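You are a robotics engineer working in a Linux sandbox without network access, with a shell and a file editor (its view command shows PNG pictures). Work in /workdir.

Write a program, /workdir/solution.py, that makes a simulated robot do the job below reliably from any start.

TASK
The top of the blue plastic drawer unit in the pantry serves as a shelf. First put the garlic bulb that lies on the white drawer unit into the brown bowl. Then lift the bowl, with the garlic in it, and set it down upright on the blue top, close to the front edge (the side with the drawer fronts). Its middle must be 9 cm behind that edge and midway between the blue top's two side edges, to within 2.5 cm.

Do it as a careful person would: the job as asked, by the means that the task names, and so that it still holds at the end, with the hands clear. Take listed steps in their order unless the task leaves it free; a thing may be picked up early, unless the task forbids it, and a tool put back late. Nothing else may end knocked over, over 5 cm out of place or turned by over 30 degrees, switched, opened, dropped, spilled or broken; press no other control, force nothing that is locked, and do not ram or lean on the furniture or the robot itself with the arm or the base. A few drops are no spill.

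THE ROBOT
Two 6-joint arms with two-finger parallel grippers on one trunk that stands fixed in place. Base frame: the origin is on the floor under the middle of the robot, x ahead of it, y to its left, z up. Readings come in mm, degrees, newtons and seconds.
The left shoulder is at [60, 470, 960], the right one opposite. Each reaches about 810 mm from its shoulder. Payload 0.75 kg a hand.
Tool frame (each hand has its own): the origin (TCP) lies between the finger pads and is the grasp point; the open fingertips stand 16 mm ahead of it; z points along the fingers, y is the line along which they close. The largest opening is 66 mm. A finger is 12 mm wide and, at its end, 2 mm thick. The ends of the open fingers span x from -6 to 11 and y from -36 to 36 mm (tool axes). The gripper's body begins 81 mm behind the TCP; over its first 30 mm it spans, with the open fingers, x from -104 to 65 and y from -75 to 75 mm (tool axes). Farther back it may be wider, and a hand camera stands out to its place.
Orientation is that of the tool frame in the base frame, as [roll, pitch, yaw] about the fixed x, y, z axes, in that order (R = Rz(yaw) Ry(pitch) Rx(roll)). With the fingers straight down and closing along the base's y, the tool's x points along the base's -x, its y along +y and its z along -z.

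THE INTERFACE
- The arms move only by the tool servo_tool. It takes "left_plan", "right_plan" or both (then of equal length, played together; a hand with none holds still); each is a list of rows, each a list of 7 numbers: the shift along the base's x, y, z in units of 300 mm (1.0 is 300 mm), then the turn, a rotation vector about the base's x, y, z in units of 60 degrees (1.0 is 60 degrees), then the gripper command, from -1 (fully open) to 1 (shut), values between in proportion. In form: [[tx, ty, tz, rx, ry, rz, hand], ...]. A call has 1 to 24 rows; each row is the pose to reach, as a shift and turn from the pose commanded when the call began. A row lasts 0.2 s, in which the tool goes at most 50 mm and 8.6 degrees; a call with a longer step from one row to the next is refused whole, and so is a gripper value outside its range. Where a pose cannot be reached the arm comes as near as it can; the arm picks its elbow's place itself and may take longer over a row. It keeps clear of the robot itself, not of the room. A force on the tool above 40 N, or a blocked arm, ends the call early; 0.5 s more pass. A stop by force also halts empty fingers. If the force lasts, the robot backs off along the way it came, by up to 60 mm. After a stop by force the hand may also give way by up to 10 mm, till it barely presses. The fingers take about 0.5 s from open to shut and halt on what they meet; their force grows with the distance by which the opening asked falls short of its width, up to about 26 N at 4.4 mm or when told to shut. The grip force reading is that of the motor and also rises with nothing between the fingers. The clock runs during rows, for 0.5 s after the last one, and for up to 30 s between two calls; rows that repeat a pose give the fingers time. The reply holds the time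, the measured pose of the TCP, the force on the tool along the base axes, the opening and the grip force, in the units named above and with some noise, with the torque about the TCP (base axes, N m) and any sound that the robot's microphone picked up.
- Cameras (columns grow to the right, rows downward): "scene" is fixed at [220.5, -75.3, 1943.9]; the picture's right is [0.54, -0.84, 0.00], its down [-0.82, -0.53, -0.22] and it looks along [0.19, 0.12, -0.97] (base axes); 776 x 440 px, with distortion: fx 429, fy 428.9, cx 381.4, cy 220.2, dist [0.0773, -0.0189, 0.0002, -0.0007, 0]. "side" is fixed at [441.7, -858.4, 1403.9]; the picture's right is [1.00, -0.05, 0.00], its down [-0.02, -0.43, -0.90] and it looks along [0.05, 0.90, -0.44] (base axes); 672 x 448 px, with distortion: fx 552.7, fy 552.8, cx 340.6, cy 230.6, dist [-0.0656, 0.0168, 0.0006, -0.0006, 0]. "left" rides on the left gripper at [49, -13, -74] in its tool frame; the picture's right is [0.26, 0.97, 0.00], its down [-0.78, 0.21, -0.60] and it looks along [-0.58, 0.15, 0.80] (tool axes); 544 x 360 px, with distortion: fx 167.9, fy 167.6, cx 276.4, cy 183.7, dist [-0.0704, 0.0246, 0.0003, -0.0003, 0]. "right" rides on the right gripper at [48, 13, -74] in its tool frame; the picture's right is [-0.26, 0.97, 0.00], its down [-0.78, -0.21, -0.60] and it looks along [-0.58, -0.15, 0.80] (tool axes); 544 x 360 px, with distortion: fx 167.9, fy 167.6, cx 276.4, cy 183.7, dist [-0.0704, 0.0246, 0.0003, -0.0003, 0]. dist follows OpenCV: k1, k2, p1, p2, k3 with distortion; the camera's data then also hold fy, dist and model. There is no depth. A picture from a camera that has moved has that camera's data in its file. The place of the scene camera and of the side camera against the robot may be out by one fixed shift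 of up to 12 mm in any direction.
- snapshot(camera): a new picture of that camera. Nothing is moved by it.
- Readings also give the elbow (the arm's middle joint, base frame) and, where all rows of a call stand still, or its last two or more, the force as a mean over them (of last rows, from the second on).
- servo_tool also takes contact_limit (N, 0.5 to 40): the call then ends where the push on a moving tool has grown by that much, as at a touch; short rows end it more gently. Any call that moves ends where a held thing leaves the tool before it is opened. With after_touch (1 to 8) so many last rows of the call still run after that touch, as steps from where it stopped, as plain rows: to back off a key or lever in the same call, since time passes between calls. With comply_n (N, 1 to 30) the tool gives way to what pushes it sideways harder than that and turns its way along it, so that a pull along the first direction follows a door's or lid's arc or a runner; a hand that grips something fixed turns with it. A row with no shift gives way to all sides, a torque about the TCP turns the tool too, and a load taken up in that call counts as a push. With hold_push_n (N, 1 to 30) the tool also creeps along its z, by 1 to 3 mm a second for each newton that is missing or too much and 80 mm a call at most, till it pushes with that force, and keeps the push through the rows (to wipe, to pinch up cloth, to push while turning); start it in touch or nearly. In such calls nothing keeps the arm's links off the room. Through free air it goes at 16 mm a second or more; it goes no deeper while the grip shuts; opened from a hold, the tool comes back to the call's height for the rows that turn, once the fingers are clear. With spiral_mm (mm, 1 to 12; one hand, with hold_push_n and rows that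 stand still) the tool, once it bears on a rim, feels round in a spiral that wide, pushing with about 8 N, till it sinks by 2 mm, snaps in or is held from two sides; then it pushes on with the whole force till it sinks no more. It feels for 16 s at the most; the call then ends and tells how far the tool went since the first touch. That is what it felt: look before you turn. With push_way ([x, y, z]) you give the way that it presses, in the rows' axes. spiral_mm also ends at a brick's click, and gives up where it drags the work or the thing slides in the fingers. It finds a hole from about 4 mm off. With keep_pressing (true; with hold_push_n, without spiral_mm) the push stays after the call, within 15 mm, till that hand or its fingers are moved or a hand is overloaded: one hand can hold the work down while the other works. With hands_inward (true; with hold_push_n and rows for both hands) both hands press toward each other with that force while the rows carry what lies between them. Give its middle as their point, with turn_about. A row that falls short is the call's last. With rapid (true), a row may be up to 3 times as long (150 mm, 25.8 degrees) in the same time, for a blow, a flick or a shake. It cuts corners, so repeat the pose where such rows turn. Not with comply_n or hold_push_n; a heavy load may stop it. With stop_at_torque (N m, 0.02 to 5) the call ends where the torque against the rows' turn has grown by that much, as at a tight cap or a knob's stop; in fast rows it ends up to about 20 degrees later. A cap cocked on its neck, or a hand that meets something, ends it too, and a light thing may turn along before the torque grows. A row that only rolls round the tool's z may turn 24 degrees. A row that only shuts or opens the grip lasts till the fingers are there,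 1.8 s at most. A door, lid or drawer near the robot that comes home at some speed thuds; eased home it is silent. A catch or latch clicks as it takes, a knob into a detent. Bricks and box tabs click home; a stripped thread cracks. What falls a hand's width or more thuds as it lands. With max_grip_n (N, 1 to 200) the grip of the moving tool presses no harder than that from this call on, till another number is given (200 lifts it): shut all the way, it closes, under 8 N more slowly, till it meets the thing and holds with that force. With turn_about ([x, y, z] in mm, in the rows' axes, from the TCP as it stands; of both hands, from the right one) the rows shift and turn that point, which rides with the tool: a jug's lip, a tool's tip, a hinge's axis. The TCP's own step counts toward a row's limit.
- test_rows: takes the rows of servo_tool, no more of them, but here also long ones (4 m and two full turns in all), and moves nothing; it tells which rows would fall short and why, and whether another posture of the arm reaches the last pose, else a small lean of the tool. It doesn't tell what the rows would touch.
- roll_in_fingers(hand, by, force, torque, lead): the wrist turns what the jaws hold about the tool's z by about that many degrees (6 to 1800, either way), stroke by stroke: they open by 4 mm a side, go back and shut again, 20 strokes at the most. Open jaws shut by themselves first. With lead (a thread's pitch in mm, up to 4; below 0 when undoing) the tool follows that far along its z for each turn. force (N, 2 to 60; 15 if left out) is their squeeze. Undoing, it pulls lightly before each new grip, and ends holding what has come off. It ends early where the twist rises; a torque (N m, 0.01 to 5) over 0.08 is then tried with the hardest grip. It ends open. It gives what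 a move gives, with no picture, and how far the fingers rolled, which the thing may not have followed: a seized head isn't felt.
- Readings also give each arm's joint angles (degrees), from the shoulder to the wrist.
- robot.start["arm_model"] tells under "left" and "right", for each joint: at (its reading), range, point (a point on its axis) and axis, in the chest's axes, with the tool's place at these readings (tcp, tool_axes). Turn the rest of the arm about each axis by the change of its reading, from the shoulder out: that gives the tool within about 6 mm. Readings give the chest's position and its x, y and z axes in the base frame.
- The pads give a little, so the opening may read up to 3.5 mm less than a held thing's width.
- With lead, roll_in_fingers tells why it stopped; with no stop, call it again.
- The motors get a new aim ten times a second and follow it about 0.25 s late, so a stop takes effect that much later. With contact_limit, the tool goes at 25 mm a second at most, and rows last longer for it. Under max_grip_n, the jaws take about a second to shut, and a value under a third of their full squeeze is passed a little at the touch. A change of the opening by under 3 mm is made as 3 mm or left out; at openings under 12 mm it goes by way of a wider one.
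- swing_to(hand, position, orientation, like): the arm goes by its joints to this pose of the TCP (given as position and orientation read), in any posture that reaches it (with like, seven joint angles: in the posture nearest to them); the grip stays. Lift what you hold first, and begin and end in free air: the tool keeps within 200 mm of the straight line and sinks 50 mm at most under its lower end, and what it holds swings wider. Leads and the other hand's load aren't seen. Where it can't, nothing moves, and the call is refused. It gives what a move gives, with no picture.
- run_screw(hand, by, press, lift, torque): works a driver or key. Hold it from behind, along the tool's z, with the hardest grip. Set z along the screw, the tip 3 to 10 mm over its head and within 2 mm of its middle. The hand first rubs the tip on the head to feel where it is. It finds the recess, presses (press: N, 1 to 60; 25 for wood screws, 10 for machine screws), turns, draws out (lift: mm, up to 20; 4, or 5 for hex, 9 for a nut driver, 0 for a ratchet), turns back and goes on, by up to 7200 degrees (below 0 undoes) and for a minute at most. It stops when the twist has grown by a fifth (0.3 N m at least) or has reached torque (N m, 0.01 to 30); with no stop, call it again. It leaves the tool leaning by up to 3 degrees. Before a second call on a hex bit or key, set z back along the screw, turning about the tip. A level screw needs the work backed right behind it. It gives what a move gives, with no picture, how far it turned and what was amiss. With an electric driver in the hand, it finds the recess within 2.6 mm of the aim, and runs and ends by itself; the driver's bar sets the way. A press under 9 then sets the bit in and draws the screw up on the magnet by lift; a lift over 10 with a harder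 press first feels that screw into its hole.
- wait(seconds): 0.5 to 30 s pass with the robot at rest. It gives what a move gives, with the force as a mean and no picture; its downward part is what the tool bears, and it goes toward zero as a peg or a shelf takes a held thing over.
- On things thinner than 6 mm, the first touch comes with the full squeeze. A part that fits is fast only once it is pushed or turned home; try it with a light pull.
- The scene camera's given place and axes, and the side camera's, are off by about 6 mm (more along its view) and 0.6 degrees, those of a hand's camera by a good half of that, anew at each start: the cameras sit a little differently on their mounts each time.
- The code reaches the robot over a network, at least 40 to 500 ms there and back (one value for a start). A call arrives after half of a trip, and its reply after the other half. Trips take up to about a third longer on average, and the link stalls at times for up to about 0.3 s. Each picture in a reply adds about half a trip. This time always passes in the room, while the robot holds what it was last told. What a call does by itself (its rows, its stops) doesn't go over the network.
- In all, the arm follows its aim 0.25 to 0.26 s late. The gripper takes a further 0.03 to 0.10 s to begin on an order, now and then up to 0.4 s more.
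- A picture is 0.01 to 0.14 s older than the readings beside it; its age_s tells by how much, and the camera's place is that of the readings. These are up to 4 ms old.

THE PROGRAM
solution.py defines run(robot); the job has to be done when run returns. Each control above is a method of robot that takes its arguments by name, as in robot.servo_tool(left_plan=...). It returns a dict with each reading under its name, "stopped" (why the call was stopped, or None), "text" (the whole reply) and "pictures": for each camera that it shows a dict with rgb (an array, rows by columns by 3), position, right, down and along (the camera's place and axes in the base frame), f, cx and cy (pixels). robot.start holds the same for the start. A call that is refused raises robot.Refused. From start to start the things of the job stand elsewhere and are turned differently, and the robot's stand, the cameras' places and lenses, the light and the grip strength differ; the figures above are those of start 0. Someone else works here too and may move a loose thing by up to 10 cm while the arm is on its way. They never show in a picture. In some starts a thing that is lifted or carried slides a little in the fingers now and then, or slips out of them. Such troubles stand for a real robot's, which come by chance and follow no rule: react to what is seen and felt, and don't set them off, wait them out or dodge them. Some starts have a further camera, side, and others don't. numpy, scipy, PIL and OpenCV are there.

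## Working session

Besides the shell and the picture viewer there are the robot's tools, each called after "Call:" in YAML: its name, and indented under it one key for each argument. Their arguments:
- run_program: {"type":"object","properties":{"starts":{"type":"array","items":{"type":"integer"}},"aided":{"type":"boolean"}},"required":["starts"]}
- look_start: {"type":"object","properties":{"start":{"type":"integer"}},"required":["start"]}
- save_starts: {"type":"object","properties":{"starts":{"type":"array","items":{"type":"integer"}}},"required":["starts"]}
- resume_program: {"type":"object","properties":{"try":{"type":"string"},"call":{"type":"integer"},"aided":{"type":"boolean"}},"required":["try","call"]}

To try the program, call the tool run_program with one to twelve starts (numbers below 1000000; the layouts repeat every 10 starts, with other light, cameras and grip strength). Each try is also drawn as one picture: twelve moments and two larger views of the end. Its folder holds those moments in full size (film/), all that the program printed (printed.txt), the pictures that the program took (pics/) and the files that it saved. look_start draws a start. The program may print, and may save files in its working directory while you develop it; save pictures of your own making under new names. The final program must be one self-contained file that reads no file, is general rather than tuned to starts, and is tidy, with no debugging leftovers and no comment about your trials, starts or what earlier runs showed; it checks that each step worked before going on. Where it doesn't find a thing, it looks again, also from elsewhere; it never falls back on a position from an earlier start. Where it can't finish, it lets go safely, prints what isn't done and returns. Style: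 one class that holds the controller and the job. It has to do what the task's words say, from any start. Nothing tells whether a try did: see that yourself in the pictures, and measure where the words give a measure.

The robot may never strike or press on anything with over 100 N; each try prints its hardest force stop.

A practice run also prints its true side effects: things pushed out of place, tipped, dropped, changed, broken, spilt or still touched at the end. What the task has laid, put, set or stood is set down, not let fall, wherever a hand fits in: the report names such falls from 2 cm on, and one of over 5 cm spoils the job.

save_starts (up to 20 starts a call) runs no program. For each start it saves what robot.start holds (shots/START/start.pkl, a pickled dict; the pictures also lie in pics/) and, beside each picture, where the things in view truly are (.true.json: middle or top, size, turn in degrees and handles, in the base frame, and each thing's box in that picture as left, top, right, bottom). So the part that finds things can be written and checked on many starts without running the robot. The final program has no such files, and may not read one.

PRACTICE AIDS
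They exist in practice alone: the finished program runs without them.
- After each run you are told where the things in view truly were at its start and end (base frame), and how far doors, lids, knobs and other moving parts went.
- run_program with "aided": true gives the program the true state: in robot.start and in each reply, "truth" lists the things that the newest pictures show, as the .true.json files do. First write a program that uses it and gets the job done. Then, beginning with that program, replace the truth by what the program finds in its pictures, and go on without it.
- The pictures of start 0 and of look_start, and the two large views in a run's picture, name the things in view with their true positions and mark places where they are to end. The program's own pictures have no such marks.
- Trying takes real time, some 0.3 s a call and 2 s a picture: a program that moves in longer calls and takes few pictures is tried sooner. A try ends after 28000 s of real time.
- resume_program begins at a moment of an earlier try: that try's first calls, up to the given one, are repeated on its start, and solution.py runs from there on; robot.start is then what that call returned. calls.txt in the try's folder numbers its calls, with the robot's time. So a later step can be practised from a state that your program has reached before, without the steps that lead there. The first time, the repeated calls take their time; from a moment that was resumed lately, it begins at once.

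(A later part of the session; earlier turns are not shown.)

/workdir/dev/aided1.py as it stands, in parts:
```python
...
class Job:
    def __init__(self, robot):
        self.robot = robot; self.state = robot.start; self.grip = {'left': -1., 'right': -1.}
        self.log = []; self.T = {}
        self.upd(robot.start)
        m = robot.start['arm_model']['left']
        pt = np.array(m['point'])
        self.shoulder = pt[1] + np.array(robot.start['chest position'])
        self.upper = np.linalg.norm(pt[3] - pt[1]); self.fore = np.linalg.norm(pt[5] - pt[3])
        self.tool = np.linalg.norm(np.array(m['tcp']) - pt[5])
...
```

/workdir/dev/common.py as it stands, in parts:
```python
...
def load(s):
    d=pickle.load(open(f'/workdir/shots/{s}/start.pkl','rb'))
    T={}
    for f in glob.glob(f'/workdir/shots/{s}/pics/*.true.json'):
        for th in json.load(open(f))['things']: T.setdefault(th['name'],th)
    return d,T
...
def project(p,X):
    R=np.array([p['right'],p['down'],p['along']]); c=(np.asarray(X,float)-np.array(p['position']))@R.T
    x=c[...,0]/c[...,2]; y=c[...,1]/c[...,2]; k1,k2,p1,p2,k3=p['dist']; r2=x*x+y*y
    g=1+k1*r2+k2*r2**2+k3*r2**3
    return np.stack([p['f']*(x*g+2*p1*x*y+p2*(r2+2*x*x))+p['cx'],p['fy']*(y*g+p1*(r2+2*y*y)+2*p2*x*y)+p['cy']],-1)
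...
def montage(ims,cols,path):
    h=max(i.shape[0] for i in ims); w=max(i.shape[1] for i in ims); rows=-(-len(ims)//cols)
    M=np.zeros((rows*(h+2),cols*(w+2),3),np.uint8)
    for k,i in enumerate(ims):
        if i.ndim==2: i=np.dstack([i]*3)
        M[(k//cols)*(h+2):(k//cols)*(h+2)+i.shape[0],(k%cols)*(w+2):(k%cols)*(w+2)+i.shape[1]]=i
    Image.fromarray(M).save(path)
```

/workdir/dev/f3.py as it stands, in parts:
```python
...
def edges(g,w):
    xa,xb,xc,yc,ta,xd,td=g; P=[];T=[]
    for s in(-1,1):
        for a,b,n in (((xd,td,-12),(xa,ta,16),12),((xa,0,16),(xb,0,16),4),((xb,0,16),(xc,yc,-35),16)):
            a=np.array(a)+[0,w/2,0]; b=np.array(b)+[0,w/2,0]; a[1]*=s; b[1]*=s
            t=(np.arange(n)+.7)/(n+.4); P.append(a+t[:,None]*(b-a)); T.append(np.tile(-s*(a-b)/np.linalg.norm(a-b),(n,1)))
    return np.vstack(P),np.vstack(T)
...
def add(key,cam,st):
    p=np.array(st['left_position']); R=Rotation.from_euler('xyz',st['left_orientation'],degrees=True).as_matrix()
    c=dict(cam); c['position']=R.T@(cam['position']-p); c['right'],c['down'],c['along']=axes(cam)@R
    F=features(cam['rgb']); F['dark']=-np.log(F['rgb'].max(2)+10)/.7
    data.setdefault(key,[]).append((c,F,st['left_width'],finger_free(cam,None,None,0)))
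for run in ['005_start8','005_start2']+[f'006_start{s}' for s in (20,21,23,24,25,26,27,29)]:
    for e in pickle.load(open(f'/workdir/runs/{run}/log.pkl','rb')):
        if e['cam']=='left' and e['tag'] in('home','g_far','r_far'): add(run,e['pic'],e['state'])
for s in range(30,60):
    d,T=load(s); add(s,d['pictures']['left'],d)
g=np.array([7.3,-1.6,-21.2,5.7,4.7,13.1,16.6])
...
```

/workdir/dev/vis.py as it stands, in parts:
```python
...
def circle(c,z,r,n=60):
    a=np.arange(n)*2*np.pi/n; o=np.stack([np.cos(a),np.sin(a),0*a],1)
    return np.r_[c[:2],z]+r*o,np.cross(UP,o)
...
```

```bash
cd /workdir/dev; cat > core.py <<'E'
"""Put the garlic into the brown bowl, then stand the bowl near the front edge of the blue top.

Lengths are in mm and angles in degrees. Places are kept in the room as the scene camera shows it.
The left hand does the work. Its readings are tied to the room, again at every look, by matching
the outlines of the two tops and of its own fingers in the pictures of its camera.
"""
from itertools import product

import cv2
import numpy as np
from numpy.linalg import norm
from scipy.spatial.transform import Rotation

# The things.
TOP_Z, TOP_HALF, TOP_GAP = 880., 195., 30.
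BOWL_RIM, BOWL_FOOT, BOWL_HEIGHT, BOWL_FLOOR, BOWL_FLARE = 66., 40., 53., 4., 25.
GARLIC_RADIUS, GARLIC_MIDDLE = 24., 19.

# The job.
SETBACK = 90.               # of the bowl's middle behind the front edge
GOOD, ALLOWED = 10., 22.    # miss that needs no second go; miss that still counts
ROUNDS = 14
GARLIC_GRIP, GARLIC_FORCE = 21., 15.    # height of the grip over the top; squeeze in N
RIM_GRIP, RIM_OPENING = 41., 34.        # height of the grip over the top; opening of the jaws
CARRY = 22.                 # of the bowl over the tops

# The robot.
OPEN = 66.
REACH = 590.                        # from shoulder to wrist
PLAY = np.array([.15, 1., .45])     # half the friction's dead band at base, shoulder and elbow
LEFT_REST, RIGHT_REST = (260., 400., 1130.), (280., -470., 1160.)
FINGER_EDGES = (((14., 14.2, -12.), (8., 3., 16.), 12),     # from, to, number of points;
                ((8., 0., 16.), (-1.5, 0., 16.), 4),        # y counts from the finger's pad
                ((-1.5, 0., 16.), (-19.2, 4.8, -35.), 16))

AHEAD, LEFT, UP = np.eye(3)
FINGERS_DOWN = np.diag([-1., 1., -1.])


def turn(vector):
    """The matrix of a rotation vector."""
    return Rotation.from_rotvec(vector, degrees=True).as_matrix()


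def turn_vector(matrix):
    return Rotation.from_matrix(matrix).as_rotvec(degrees=True)


def attitude(heading, lean, spin=0.):
    """Tool axes with the fingers down, leaning toward the heading and spun about themselves."""
    return turn(heading * UP) @ turn(-lean * LEFT) @ turn(spin * UP) @ FINGERS_DOWN


def at_height(place, height):
    """The point over a place at this height above the tops."""
    return np.array([place[0], place[1], TOP_Z + height])


def apart(a, b):
    """The level distance between two places."""
    return float(norm(a[:2] - b[:2]))


def ring(radius, count):
    angles = np.arange(count) * 2 * np.pi / count
    return radius * np.stack([np.cos(angles), np.sin(angles), 0 * angles], 1)


def grid(centre, half, step):
    offsets = np.arange(-half, half + step / 2, step)
    return centre + np.array([(x, y, 0.) for x in offsets for y in offsets])


def hand_hull(opening):
    """Points on the outside of the fingers, the gripper's body and its cameras, in tool axes."""
    points = []
    for z, side, face in product((16, 0, -17, -34, -50, -70), (-1, 1), (-1, 1)):
        back = min(16 - z, 66) / 66
        points += [(face * (5 + 25 * back), side * (opening / 2 + depth), z) for depth in (0, 2 + 23 * back)]
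    points += product((-32, 0, 32), (-78, -39, 0, 39, 78), (-72, -100))
    points += product((45, 66), (-28, -13, 2), (-68, -95))
    points += [(x, y, z) for x, z in ((-104, -93), (-114, -120), (-65, -110)) for y in (-22, 0, 22)]
    points += product((-35, 35), (-35, 35), (-140, -180, -225))
    return np.array(points, float)


def develop(picture):
    """A view: the camera's data, with images that tell how blue, brown, white, dark and pink a pixel is."""
    colour = cv2.GaussianBlur(picture['rgb'].astype(np.float32), (0, 0), .8)
    red, green, blue = np.log(colour + 6).transpose(2, 0, 1)
    free = np.zeros(red.shape, np.float32)
    free[2:-2, 2:-2] = 1
    return dict(position=np.array(picture['position'], float),
                axes=np.array([picture[name] for name in ('right', 'down', 'along')], float),
                focal=np.array([picture['f'], picture.get('fy', picture['f'])]),
                middle=np.array([picture['cx'], picture['cy']]),
                dist=picture.get('dist', np.zeros(5)), colour=colour, free=free,
                blue=np.clip(blue - red - .1, 0, .7) / .7,
                brown=np.clip(red - green - .2, 0, .35) / .35,
                white=np.log(colour.min(2) + 20) / .7,
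                dark=-np.log(colour.max(2) + 10) / .7,
                pink=cv2.GaussianBlur(.6 * red + .4 * blue - green, (0, 0), 1.2))


def moved(view, shift, rotation=np.eye(3), about=np.zeros(3)):
    """The view with its camera turned about a point and shifted."""
    return dict(view, position=about + shift + rotation @ (view['position'] - about),
                axes=view['axes'] @ rotation.T)


def project(view, points):
    """The pixels at which points appear."""
    local = (points - view['position']) @ view['axes'].T
    x, y = np.moveaxis(np.clip(local[..., :2] / np.maximum(local[..., 2:], 1e-3), -3, 3), -1, 0)
    k1, k2, p1, p2, k3 = view['dist']
    r2 = x * x + y * y
    gain = 1 + r2 * (k1 + r2 * (k2 + r2 * k3))
    return view['middle'] + view['focal'] * np.stack([x * gain + 2 * p1 * x * y + p2 * (r2 + 2 * x * x),
                                                      y * gain + 2 * p2 * x * y + p1 * (r2 + 2 * y * y)], -1)


def sample(image, pixels):
    return cv2.remap(image, pixels.astype(np.float32), None, cv2.INTER_LINEAR, borderMode=cv2.BORDER_REPLICATE)


def outline(view, kind, points, tangents):
    """An outline as the view should show it: its kind, its pixels and their outward normals."""
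    pixels = project(view, points)
    along = project(view, points + tangents) - pixels
    along /= norm(along, axis=1, keepdims=True) + 1e-9
    return kind, pixels, along[:, ::-1] * (-1, 1)


def seek_edges(view, kind, pixels, normals, reach):
    """For each pixel: how far out along its normal the kind ends, if it does, and if that's in sight."""
    steps = np.arange(-reach - 3, reach + 3.01, .5)
    lines = pixels[:, None] + steps[:, None] * normals[:, None]
    level, colour, free = (sample(view[name], lines) for name in (kind, 'colour', 'free'))
    drop = level[:, :-12] - level[:, 12:]
    sharpness = norm(colour[:, 4:-8] - colour[:, 8:-4], axis=2)
    free = np.minimum(free[:, :-12], free[:, 12:]) > .99
    steps = steps[6:-6]
    score = np.clip(drop, 0, .8) * np.sqrt(sharpness) * free * (1 - .3 * (steps / reach) ** 2)
    rows, best = np.arange(len(pixels)), score.argmax(1)
    around = np.clip(best[:, None] + np.arange(-3, 4), 0, len(steps) - 1)
    weights = sharpness[rows[:, None], around] ** 4 + 1e-9
    found = (drop[rows, best] > .3) & free[rows, best]
    return (steps[around] * weights).sum(1) / weights.sum(1), found, free[:, len(steps) // 2]


def fit_outlines(view, model, spread, reaches, start=None):
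    """The unknowns, of about this spread, that lay the outlines model(unknowns) on the view's edges.

    Also gives how many points of the outlines then lie on an edge, and how many are in sight.
    """
    spread = np.array(spread, float)
    unknowns = np.zeros(len(spread)) if start is None else np.array(start, float)
    for reach in reaches:
        parts = model(unknowns)
        pixels, normals = (np.vstack([part[i] for part in parts]) for i in (1, 2))
        offset, found, in_sight = map(np.concatenate, zip(*(seek_edges(view, *part, reach) for part in parts)))
        slopes = np.stack([((np.vstack([part[1] for part in model(unknowns + nudge)]) - pixels) * normals).sum(1)
                           for nudge in np.diag(spread / 20)], 1) * 20 * found[:, None]
        step = np.zeros(len(spread))
        for scale in np.maximum(reach / np.array([2, 3, 5, 5]), .7):
            weights = found / (2 * scale * (1 + ((offset - slopes @ step) / scale) ** 2)) ** 2
            step = np.linalg.solve(slopes.T @ (slopes * weights[:, None]) + np.eye(len(spread)),
                                   slopes.T @ (weights * offset) - unknowns / spread)
        unknowns = unknowns + step * spread
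    return unknowns, int((found & (abs(offset - slopes @ step) < 1.5)).sum()), int(in_sight.sum())


def contrast(image, usable, inside, outside, least):
    """For each row of pixels, by how much the image is higher inside than outside; 0 where hidden."""
    means, enough = [], True
    for pixels, share in zip((inside, outside), least):
        weights = sample(usable, pixels)
        means.append((sample(image, pixels) * weights).sum(1) / (weights.sum(1) + 1e-6))
        enough = enough & (weights.mean(1) > share)
    return (means[0] - means[1]) * enough


class GarlicBowlJob:
    """The arm's controller, the seeing, and the steps of the job. A step that fails raises RuntimeError."""

    def __init__(self, robot):
        self.robot = robot
        self.state = robot.start
        arm = robot.start['arm_model']['left']
        joints = np.array(arm['point'], float)
        self.shoulder = joints[1] + robot.start['chest position']
        self.upper_arm, self.forearm = norm(joints[3] - joints[1]), norm(joints[5] - joints[3])
        self.hand_length = norm(arm['tcp'] - joints[5])
        self.opening = OPEN                             # as last asked for
        self.slack = np.zeros(3)                        # where each big joint stands in its play
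        self.shift, self.tilt = np.zeros(3), np.eye(3)  # from the hand's readings to the room
        self.mount, self.mount_support = np.zeros(3), 0  # error of the hand camera's place
        self.scene_error = np.zeros(6)
        self.tops, self.top_axes = {}, np.eye(3)        # their middles, and their back, left and up
        self.bowl = self.garlic = None
        self.grip_height = None                         # of the held thing when it stood; None if empty

    # ------------------------------------------------------------------ moving

    def reading(self, hand='left'):
        angles = self.state[hand + '_orientation']
        return np.array(self.state[hand + '_position']), Rotation.from_euler('xyz', angles, degrees=True).as_matrix()

    def pose(self):
        """Where the left hand is in the room."""
        position, axes = self.reading()
        return position + self.shift, self.tilt @ axes

    def wrist(self, position, axes):
        """The wrist as seen from the shoulder, for a pose in the terms of the readings."""
        return position - self.hand_length * axes[:, 2] - self.shoulder

    def posture(self, position, axes):
        """For such a pose: the three big joints' angles, their axes, and the elbow's place."""
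        wrist = self.wrist(position, axes)
        upper, fore = self.upper_arm, self.forearm
        span = min(norm(wrist), upper + fore - 1)
        azimuth = np.arctan2(wrist[1], wrist[0])
        rise = np.arcsin(wrist[2] / norm(wrist)) + np.arccos((span ** 2 + upper ** 2 - fore ** 2) / (2 * span * upper))
        bend = np.arccos((span ** 2 - upper ** 2 - fore ** 2) / (2 * upper * fore))
        outward = np.array([np.cos(azimuth), np.sin(azimuth), 0])
        hinge = np.cross(outward, UP)
        elbow = self.shoulder + upper * (np.cos(rise) * outward + np.sin(rise) * UP)
        return np.degrees([azimuth, rise, -bend]), np.array([UP, hinge, hinge]), elbow

    def aim_for(self, position, axes):
        """The pose to command so that the joints, each trailing by its slack, bring the hand to this one."""
        _, hinges, elbow = self.posture(position, axes)
        turns = self.slack[:, None] * hinges
        levers = position - np.array([self.shoulder, self.shoulder, elbow])
        return position + np.cross(np.radians(turns), levers).sum(0), turn(turns.sum(0)) @ axes

    def play_rows(self, rows, **options):
        """Run (shift, turn) rows on the left hand."""
        grip = 1 - 2 * self.opening / OPEN
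        plan = [[*(shift / 300), *(spin / 60), grip] for shift, spin in rows]
        self.state = self.robot.servo_tool(left_plan=plan, **options)
        if self.state['stopped']:
            raise RuntimeError(f"the hand was stopped: {self.state['stopped']}")

    def glide(self, position, axes, pace):
        """Go straight to a pose in the terms of the readings, taking up the play where a joint turns back."""
        here, held = self.reading()
        shift, spin = position - here, turn_vector(axes @ held.T)
        count = int(max(norm(shift) / pace, norm(spin) / 5)) + 1
        if count > 22:
            self.glide(here + shift / 2, turn(spin / 2) @ held, pace)
            return self.glide(position, axes, pace)
        path = [(here + part * shift, turn(part * spin) @ held) for part in np.linspace(0, 1, count + 1)]
        changes = np.diff([self.posture(*pose)[0] for pose in path], axis=0)
        first_position, first_axes = self.aim_for(here, held)
        rows = []
        for pose, change in zip([path[0], *path], [changes[0], changes[0], *changes]):
            self.slack = np.clip(self.slack + PLAY * np.sign(change) * (abs(change) > .03), -PLAY, PLAY)
            aim, aim_axes = self.aim_for(*pose)
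            rows.append((aim - first_position, turn_vector(aim_axes @ first_axes.T)))
        return self.play_rows(rows)

    def move(self, position, axes, pace=30., within=np.inf):
        """Bring the left hand to a pose in the room. At the end of its reach it leans out a little more."""
        position, axes = position - self.shift, self.tilt.T @ axes
        hinge = self.posture(position, axes)[1][1]
        leaning = (turn(extra * hinge) @ axes for extra in range(16))
        axes = next((each for each in leaning if norm(self.wrist(position, each)) <= REACH), None)
        if axes is None:
            raise RuntimeError('the place is out of reach')
        for _ in range(3):
            self.glide(position, axes, pace)
            if norm(self.reading()[0] - position) <= within:
                break

    def set_jaws(self, opening, force=200.):
        self.opening = opening
        self.play_rows([(np.zeros(3), np.zeros(3))] * 3, max_grip_n=force)

    def lower(self):
        """Lower the held thing in short steps till it stands, which shows as the hand no longer following."""
        position, axes = self.pose()
        self.move(at_height(position, self.grip_height + 9), axes, pace=8.)
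        lag = 0.
        while lag < 5 and self.pose()[0][2] > TOP_Z + self.grip_height - 6:
            position, axes = self.reading()
            self.glide(position - 4 * UP, axes, 4.)
            lag = max(0., lag + 4 - position[2] + self.reading()[0][2])
        self.play_rows([(lag * UP, np.zeros(3))])

    def park_right(self, place):
        """Take the right hand to a place beside the furniture."""
        way = (place - self.reading('right')[0]) / 300
        count = min(int(norm(way) * 300 / 40) + 1, 24)
        self.state = self.robot.servo_tool(right_plan=[[*(way * (k + 1) / count), 0, 0, 0, -1] for k in range(count)])

    def park_left(self):
        position, axes = self.pose()
        if position[2] < TOP_Z + 110:
            self.move(at_height(position - 20 * axes[:, 2], 120), axes)
        self.move(np.array(LEFT_REST), FINGERS_DOWN)

    # ------------------------------------------------------------------ seeing

    def picture(self, camera):
        return develop(self.robot.snapshot(camera=camera)['pictures'][camera])

    def top_outlines(self, view, tops):
        """The edges of the tops, given as colour: middle."""
        outward = np.repeat(ring(1., 4), 24, 0) @ self.top_axes.T
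        along = np.cross(UP, outward)
        points = TOP_HALF * (outward + np.tile(np.linspace(-.92, .92, 24), 4)[:, None] * along)
        return [outline(view, kind, middle + points, along) for kind, middle in tops.items()]

    def on_tops(self, height, margin, step):
        """Places all over the tops, at this height and this far from their edges."""
        spots = grid(height * UP, TOP_HALF - margin, step) @ self.top_axes.T
        return np.vstack([middle + spots for middle in self.tops.values()])

    def find_tops(self):
        """Find the blue top and the white one beside it in a scene picture, and true that camera on them."""
        view = self.picture('scene')
        origin, step = np.array([0., -800., TOP_Z]), 3.
        plane = origin + step * np.stack([*np.mgrid[:350, :533], np.zeros((350, 533))], -1)
        pixels = project(view, plane)
        mask = (sample(view['blue'], pixels) * sample(view['free'], pixels) > .5).astype(np.uint8)
        contours = cv2.findContours(cv2.morphologyEx(mask, cv2.MORPH_OPEN, np.ones((5, 5))),
                                    cv2.RETR_EXTERNAL, cv2.CHAIN_APPROX_SIMPLE)[0]
        if not contours:
            return False
        (column, row), sides, angle = cv2.minAreaRect(max(contours, key=cv2.contourArea))
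        if max(abs(step * np.array(sides) - 2 * TOP_HALF)) > 40:
            return False
        blue = origin + step * np.array([row, column, 0])
        self.top_axes = turn(-((angle + 45) % 90 - 45) * UP)
        beside = [blue + side * (2 * TOP_HALF + TOP_GAP) * self.top_axes[:, 1] for side in (-1, 1)]
        white = max(beside, key=lambda middle: sample(view['white'], project(view, grid(middle, 150, 30)[None])).mean())

        def tops(unknowns):
            return dict(blue=blue, white=white + (*unknowns[6:], 0))

        def model(unknowns):
            return self.top_outlines(moved(view, unknowns[:3], turn(unknowns[3:6]), view['position']), tops(unknowns))

        unknowns, hits, in_sight = fit_outlines(view, model, (10, 10, 10, .6, .6, .6, 8, 8), (12, 8, 5, 3, 3))
        if hits < .5 * in_sight:
            return False
        self.scene_error, self.tops = unknowns[:6], tops(unknowns)
        return True

    def scene_view(self):
        view = self.picture('scene')
        return moved(view, self.scene_error[:3], turn(self.scene_error[3:]), view['position'])

    def true_mount(self, view):
        """Measure how the hand camera sits on the hand, from the edges of the open fingers."""
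        position, axes = self.reading()
        points, tangents = [], []
        for side, (start, end, count) in product((-1, 1), FINGER_EDGES):
            start, end = (np.array([start, end]) + self.state['left_width'] / 2 * LEFT) * (1, side, 1)
            points += list(np.linspace(start, end, count + 2)[1:-1])
            tangents += [side * (end - start) / norm(end - start)] * count
        points, tangents = position + np.array(points) @ axes.T, np.array(tangents) @ axes.T

        def model(mount):
            return [outline(moved(view, axes @ mount), 'dark', points, tangents)]

        fits = [fit_outlines(view, model, (4, 4, 4), (14, 9, 5, 3, 3), (x, y, 0))
                for x, y in product((-4, 4), repeat=2)]
        mount, hits, _ = max(fits, key=lambda fit: fit[1])
        if hits > max(self.mount_support, 40):
            self.mount, self.mount_support = mount, hits

    def hide_fingers(self, view):
        """Mark the pixels that the fingers, and a garlic between them, cover in a view of the hand camera."""
        position, axes = self.reading()
        half = self.state['left_width'] / 2
        blocks = [[(x * (5 + .41 * (16 - z)), side * (half - 1 + y * (5 + .4 * (16 - z))), z)
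                   for x, y, z in product((-1, 1), (0, 1), ends)]
                  for side, ends in product((-1, 1), ((18, -15), (-15, -40), (-40, -62)))]
        if self.opening == 0 and half > 10:
            blocks.append(GARLIC_RADIUS * np.vstack([ring(1.1, 12), ring(1.1, 12)[:, ::-1]]))
        for block in blocks:
            pixels = project(view, position + np.array(block) @ axes.T)
            cv2.fillConvexPoly(view['free'], cv2.convexHull(pixels.astype(np.int32)), 0)
        view['free'] = cv2.erode(view['free'], np.ones((7, 7)))

    def hand_view(self, first=False):
        """A view of the hand camera, placed in the room. It also corrects where the hand is taken to be."""
        view = self.picture('left')
        if self.opening == OPEN and self.mount_support < 60:
            self.true_mount(view)
        position, axes = self.reading()
        view = moved(view, axes @ self.mount)
        self.hide_fingers(view)

        def placed(error):
            return moved(view, self.shift + error[:3], turn(error[3:]) @ self.tilt, position)

        def model(error):
            return self.top_outlines(placed(error), self.tops)

        if first:
            fits = [fit_outlines(view, model, (20, 20, 8, 4, 4, 4), (26, 18, 12, 8, 5, 3, 3), (0, 0, 0, x, y, 0))
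                    for x, y in product((-4, 0, 4), repeat=2)]
            error, hits, in_sight = max(fits, key=lambda fit: fit[1])
        else:
            error, hits, in_sight = fit_outlines(view, model, (3, 3, 3, 1.2, 1.2, 1.2), (12, 8, 5, 3, 3))
        trusted = hits >= (50 if first else 12) and hits > .4 * in_sight
        view = placed(error * trusted)
        if trusted:
            self.shift, self.tilt = self.shift + error[:3], turn(error[3:]) @ self.tilt
        return dict(view, trusted=trusted)

    def find_bowl(self, view, raised=0.):
        """The place on the tops under the bowl's middle, or None. The bowl may be held this far over them."""
        spots = self.on_tops(BOWL_HEIGHT + raised, 25., 7.)
        inside, outside = (project(view, spots[:, None] + ring(BOWL_RIM + off, 24)) for off in (-9, 9))
        score = contrast(view['brown'], view['free'], inside, outside, (.35, .35))
        if score.max() < .3:
            return None
        middle, outward = spots[score.argmax()], ring(1., 64)
        wall = outward - np.tan(np.radians(BOWL_FLARE)) * UP
        outward = outward[(wall * (view['position'] - middle - BOWL_RIM * outward)).sum(1) < 10]

        def model(offset):
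            return [outline(view, 'brown', middle + (*offset, 0) + BOWL_RIM * outward, np.cross(UP, outward))]

        offset, hits, _ = fit_outlines(view, model, (8, 8), (10, 6, 4, 4))
        return at_height(middle[:2] + offset, 0) if hits >= 16 else None

    def find_garlic(self, view):
        """The place on the tops under the garlic, or None. It shows as a disc pinker than what is round it."""
        light = view['colour'].max(2) > 45
        plain = light & (view['brown'] < .4) & (view['blue'] < .2)
        spots = self.on_tops(GARLIC_MIDDLE, 5., 5.)
        pixels = project(view, spots[None])
        white = sample((plain * view['free']).astype(np.float32), pixels) > .99
        if white.sum() < 20:
            return None
        pink = view['pink'] - np.median(sample(view['pink'], pixels)[white])
        pink = np.clip(pink, -.03, .07) * plain
        disc = np.vstack([ring(GARLIC_RADIUS * part, count) for part, count in ((.3, 6), (.6, 12), (.85, 18))])
        around = np.vstack([ring(GARLIC_RADIUS * part, 18) for part in (1.15, 1.4)])
        for step in (2., .7, None):
            sight = spots - view['position']
            sight /= norm(sight, axis=1, keepdims=True)
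            across = np.cross(sight, view['axes'][1])
            across /= norm(across, axis=1, keepdims=True) + 1e-9
            facing = np.stack([across, np.cross(sight, across), sight], 1)
            inside, outside = (project(view, spots[:, None] + shape @ facing) for shape in (disc, around))
            score = contrast(pink, view['free'], inside, outside, (.8, .4))
            best = spots[score.argmax()]
            spots = grid(best, 4 * step, step) if step else None
        self.garlic_score = score.max()
        return at_height(best, 0) if score.max() > .02 else None
E
cat > t1.py <<'E'
from common import load, montage, pickle
from core import *
import sys,time
np.set_printoptions(precision=1,suppress=True,linewidth=200)
class Mock:
    def __init__(s,d): s.start=d; s.pics=dict(d['pictures'])
    def snapshot(s,camera): return dict(pictures=s.pics)
def totrue(j,T,p):
    return np.array(T['party drawers top']['top'])+j.top_axes.T@(p-j.tops['blue'])
if __name__=='__main__':
  E=[]
  for s in range(60):
    d,T=load(s); j=GarlicBowlJob(Mock(d)); t=time.time()
    if not j.find_tops(): print(s,'no tops'); continue
    v=j.scene_view(); b=j.find_bowl(v); g=j.find_garlic(v)
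    eb=(totrue(j,T,b)-T['dessert bowl']['centre'])[:2] if b is not None else np.full(2,np.nan)
    eg=(totrue(j,T,g)-T['garlic bulb']['centre'])[:2] if g is not None else np.full(2,np.nan)
    w=j.top_axes.T@(j.tops['white']-j.tops['blue'])
    E.append(np.r_[s,eb,eg,j.garlic_score*1000,w[0],w[1]-420,turn_vector(j.top_axes)[2],time.time()-t])
    if not (abs(E[-1][1:5])<4).all() or j.garlic_score<.03: print(E[-1])
  E=np.array(E); print(np.nanmean(E,0),np.nanstd(E,0),np.nanmin(E,0),np.nanmax(E,0),sep='\n')
E
python t1.py
```

```text
[ 2.   0.6  0.5  0.4  4.3 32.9  0.1  1.   0.   0.2]
[ 3.  -6.9  0.6 -6.7  1.6 30.4 -6.7  0.6 -0.6  0.2]
[ 6.   1.4  0.9  0.3  2.7 29.   0.3  0.7  0.   0.2]
[ 8.   1.   0.7  0.4  1.7 28.9  0.4  0.7  0.   0.2]
[12.   0.7  1.5  2.   4.9 32.2  0.   0.9  0.   0.2]
[13.  -0.6 -1.7 -1.7 -1.1 29.4 -1.7 -1.5 -0.6  0.2]
[15.   1.8 -1.   0.9 -4.4 29.4 -0.1 -1.4  0.   0.2]
[16.  -6.2  0.8 -7.3  2.  23.5 -7.3  0.7 -0.6  0.2]
[17.   1.1  0.9  4.7 -2.  32.9  0.   0.3  0.   0.2]
[  18.     0.8    0.3 -250.9   57.8   38.7   -0.3    0.2    0.     0.2]
[22.   0.4  1.2  2.1  3.4 29.7  0.1  1.1  0.   0.2]
[24.  -3.9  1.2 -2.9  2.9 25.6 -4.9  0.9  0.   0.2]
[26.   0.2  1.1  1.5  5.7 25.8 -0.5  1.   0.   0.2]
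[28.   0.3  1.7  1.   1.4 27.4 -0.7  1.1  0.   0.2]
[30.  -6.5  0.7 -7.  -2.9 35.5 -7.3  0.8  0.   0.2]
[32.   0.4  1.6  1.4  5.5 29.1  0.1  0.9  0.   0.2]
[34.   0.5  1.6  2.2  3.  26.   0.2  1.   0.8  0.2]
[37.   1.  -1.2  4.9 -5.3 31.1 -0.1 -1.   0.   0.2]
[38.   0.3  1.1  3.9  2.8 27.2 -0.1  0.8  0.   0.2]
[42.  -0.6  0.4  1.1  3.7 24.1 -0.2  0.4  0.   0.2]
[44.   1.   0.4  2.6  2.1 22.6 -0.4  0.8  0.   0.2]
[46.  -0.3  1.2 -0.4  3.  27.3 -0.4  1.   0.   0.2]
[48.  -1.5 -5.5  1.2 -3.1 28.2 -1.8 -4.4  0.   0.2]
[52.   0.9  1.1 -1.2 -3.8 29.4 -0.2  0.2  0.   0.2]
[56.   0.5  2.  -0.8  4.2 27.3 -0.1  0.9  0.   0.2]
[58.  -5.3  2.2  0.1  4.8 29.4 -5.6  2.1  0.   0.2]
[59.   1.5  2.4  5.8 -0.8 33.4  0.1  1.6 -0.5  0.2]
[29.5  0.1  0.9 -3.5  1.3 32.9 -0.7  0.7 -0.   0.2]
[17.3  1.9  1.2 32.3  7.8  5.1  1.8  0.9  0.3  0. ]
[   0.    -6.9   -5.5 -250.9   -5.3   22.6   -7.3   -4.4   -0.6    0.2]
[59.   2.3  2.4  5.8 57.8 48.1  0.7  2.1  0.8  0.2]
```

```bash
cd /workdir/dev; cat > t2.py <<'E'
from t1 import *
ims=[]
for s in map(int,sys.argv[1:]):
    d,T=load(s); j=GarlicBowlJob(Mock(d)); j.find_tops(); v=j.scene_view(); print(s,j.scene_error)
    c=(j.tops['blue']+j.tops['white'])/2
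    P=c+np.stack([*np.mgrid[240:-240:-1.,450:-450:-1.],np.zeros((480,900))],-1)
    im=(255*(sample(v['colour'],project(v,P))/255)**.7).astype(np.uint8)
    for m in j.tops.values():
        for p in np.vstack([grid(np.zeros(3),195,13)]):
            if abs(p).max()>194:
                q=m+j.top_axes@p-c; cv2.circle(im,(int(450-q[1]),int(240-q[0])),1,(255,255,0),-1)
    g=j.find_garlic(v); q=g-c; cv2.circle(im,(int(450-q[1]),int(240-q[0])),30,(255,0,0),1)
    ims.append(im)
montage(ims,2,'/tmp/m_a.png')
E
python t2.py 3 16 24 30 48 18
```

```text
3 [  1.6   1.7 -12.6  -0.1   0.2  -0.3]
16 [-2.6 -3.9  9.5  0.2  0.2 -0. ]
24 [-2.3 -0.1  4.6  0.   0.3 -0.1]
30 [-1.8  2.4 -7.2 -0.1  0.3  0. ]
48 [-2.5  6.9  1.4  0.3 -0.1 -0.5]
18 [-0.3  3.7  6.6  0.1  0.  -0.3]
```

View /tmp/m_a.png

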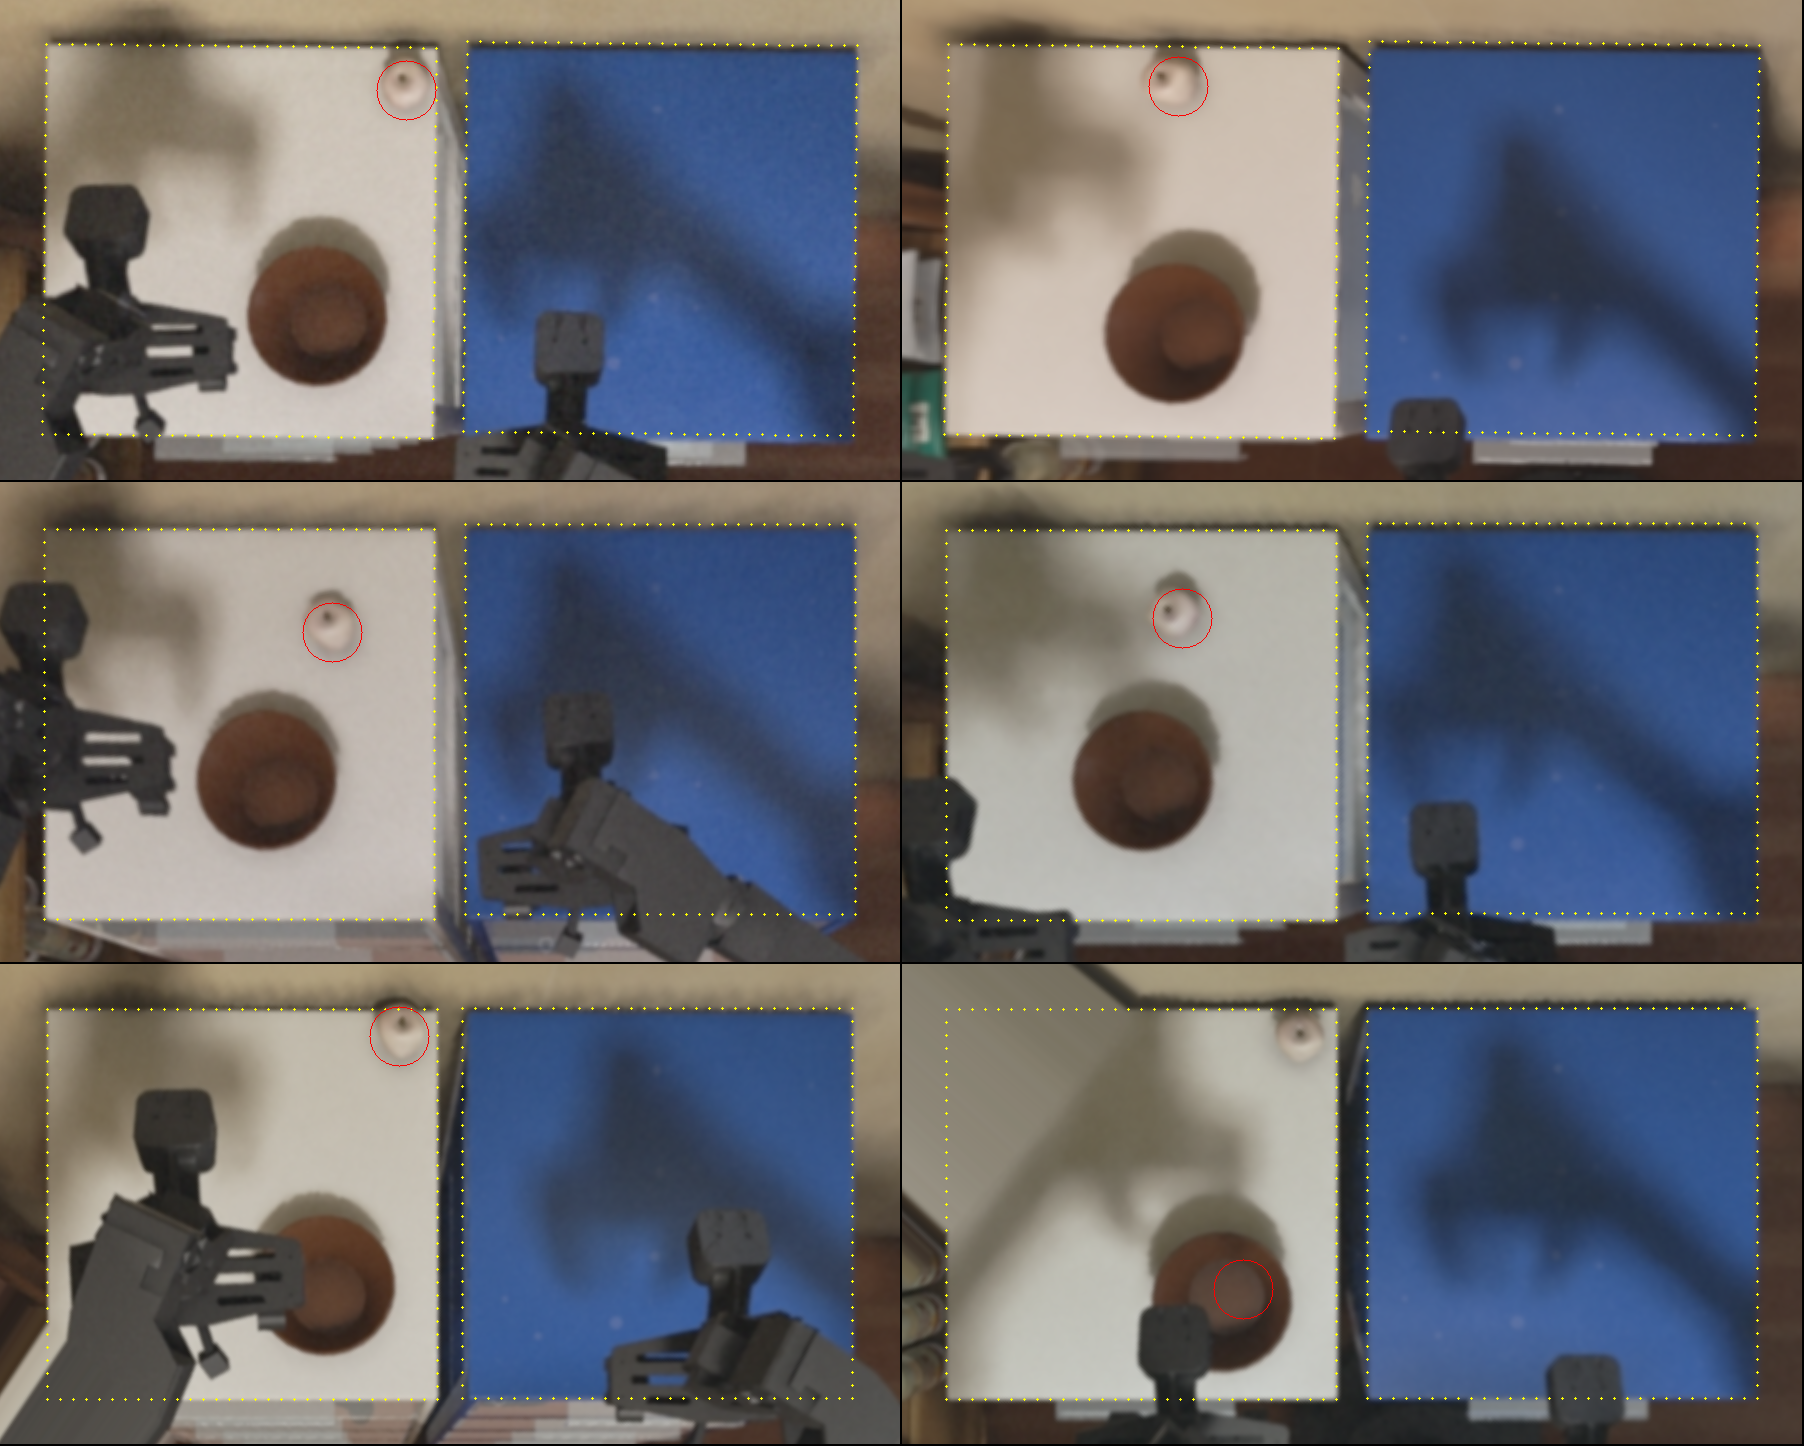

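```bash
cd /workdir/dev; cat > t3.py <<'E'
from t1 import *
from PIL import Image
RUNS=['005_start8','005_start2']+[f'006_start{s}' for s in (20,21,23,24,25,26,27,29)]
def replay(run):
    s=int(run.split('start')[1]); d,T=load(s); L=[e for e in pickle.load(open(f'/workdir/runs/{run}/log.pkl','rb')) if e['cam']]
    m=Mock(d); j=GarlicBowlJob(m); m.pics['scene']=next(e['pic'] for e in L if e['cam']=='scene'); assert j.find_tops(); first=True
    for e in L:
        m.pics[e['cam']]=e['pic']; j.state=e['state']; w=e['state']['left_width']
        j.opening=66 if w>64 else (0 if e['tag'] in('g_held','g_up','b_over','b_over2','b_in') or w<10 else w)
        if e['cam']=='left': v=j.hand_view(first); first=False
        else: v=j.scene_view()
        yield j,e,v
def fromtrue(j,T,p): return j.tops['blue']+j.top_axes@(np.array(p)-T['party drawers top']['top'])
if __name__=='__main__':
  im=np.full((1000,1600,3),255,np.uint8)
  def plot(c,col,ox):
    L=np.log(c+6)
    for r,g,b in L:
        cv2.circle(im,(int(ox+200+900*(r-g-wb[0]+wb[1])),int(400-350*(r-b-wb[0]+wb[2]))),1,col,-1)
        cv2.circle(im,(int(ox+200+900*(r-g-wb[0]+wb[1])),int(580-170*(g-wb[1]))),1,col,-1)
  for ox in(0,800):
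    for a in np.arange(0,.7,.1): cv2.line(im,(int(ox+200+900*a),0),(int(ox+200+900*a),1000),(200,200,200))
  for y in (400,225,50,580,750,920): cv2.line(im,(0,y),(1600,y),(200,200,200))
  rs=np.random.RandomState(0)
  for run in RUNS:
    for j,e,v in replay(run):
        if e['tag'] not in('home','g_far','g_near','b_out','r_far','r_near','end'): continue
        T=e['T']; g=fromtrue(j,T,T['garlic bulb']['centre']); b=fromtrue(j,T,T['dessert bowl']['centre'])
        C=cv2.GaussianBlur(v['colour'],(0,0),1.)
        def get(P):
            px=project(v,P[None]); return sample(C,px)[0][sample(v['free'],px)[0]>.99]
        W=grid(j.tops['white'],180,8); W=W[(norm(W[:,:2]-b[:2],axis=1)>110)&(norm(W[:,:2]-g[:2],axis=1)>60)]; W=get(W)
        if len(W)<30: continue
        wb=np.log(np.median(W[W[:,1]>=np.percentile(W[:,1],60)],0)+6)
        ox=800*(e['cam']=='scene'); inb=apart(g,b)<40
        plot(W[rs.choice(len(W),40)],(120,120,120),ox)
        plot(get(at_height(b,53)+np.vstack([ring(50,12),ring(10,6)[:0 if inb else 6]])),(140,70,0),ox)
        plot(get(g+np.vstack([ring(16,10),ring(10,5)])),(0,160,0) if inb else (255,0,255),ox)
  Image.fromarray(im).save('/tmp/m_a.png')
E
python t3.py
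```

```text
(no output)
```

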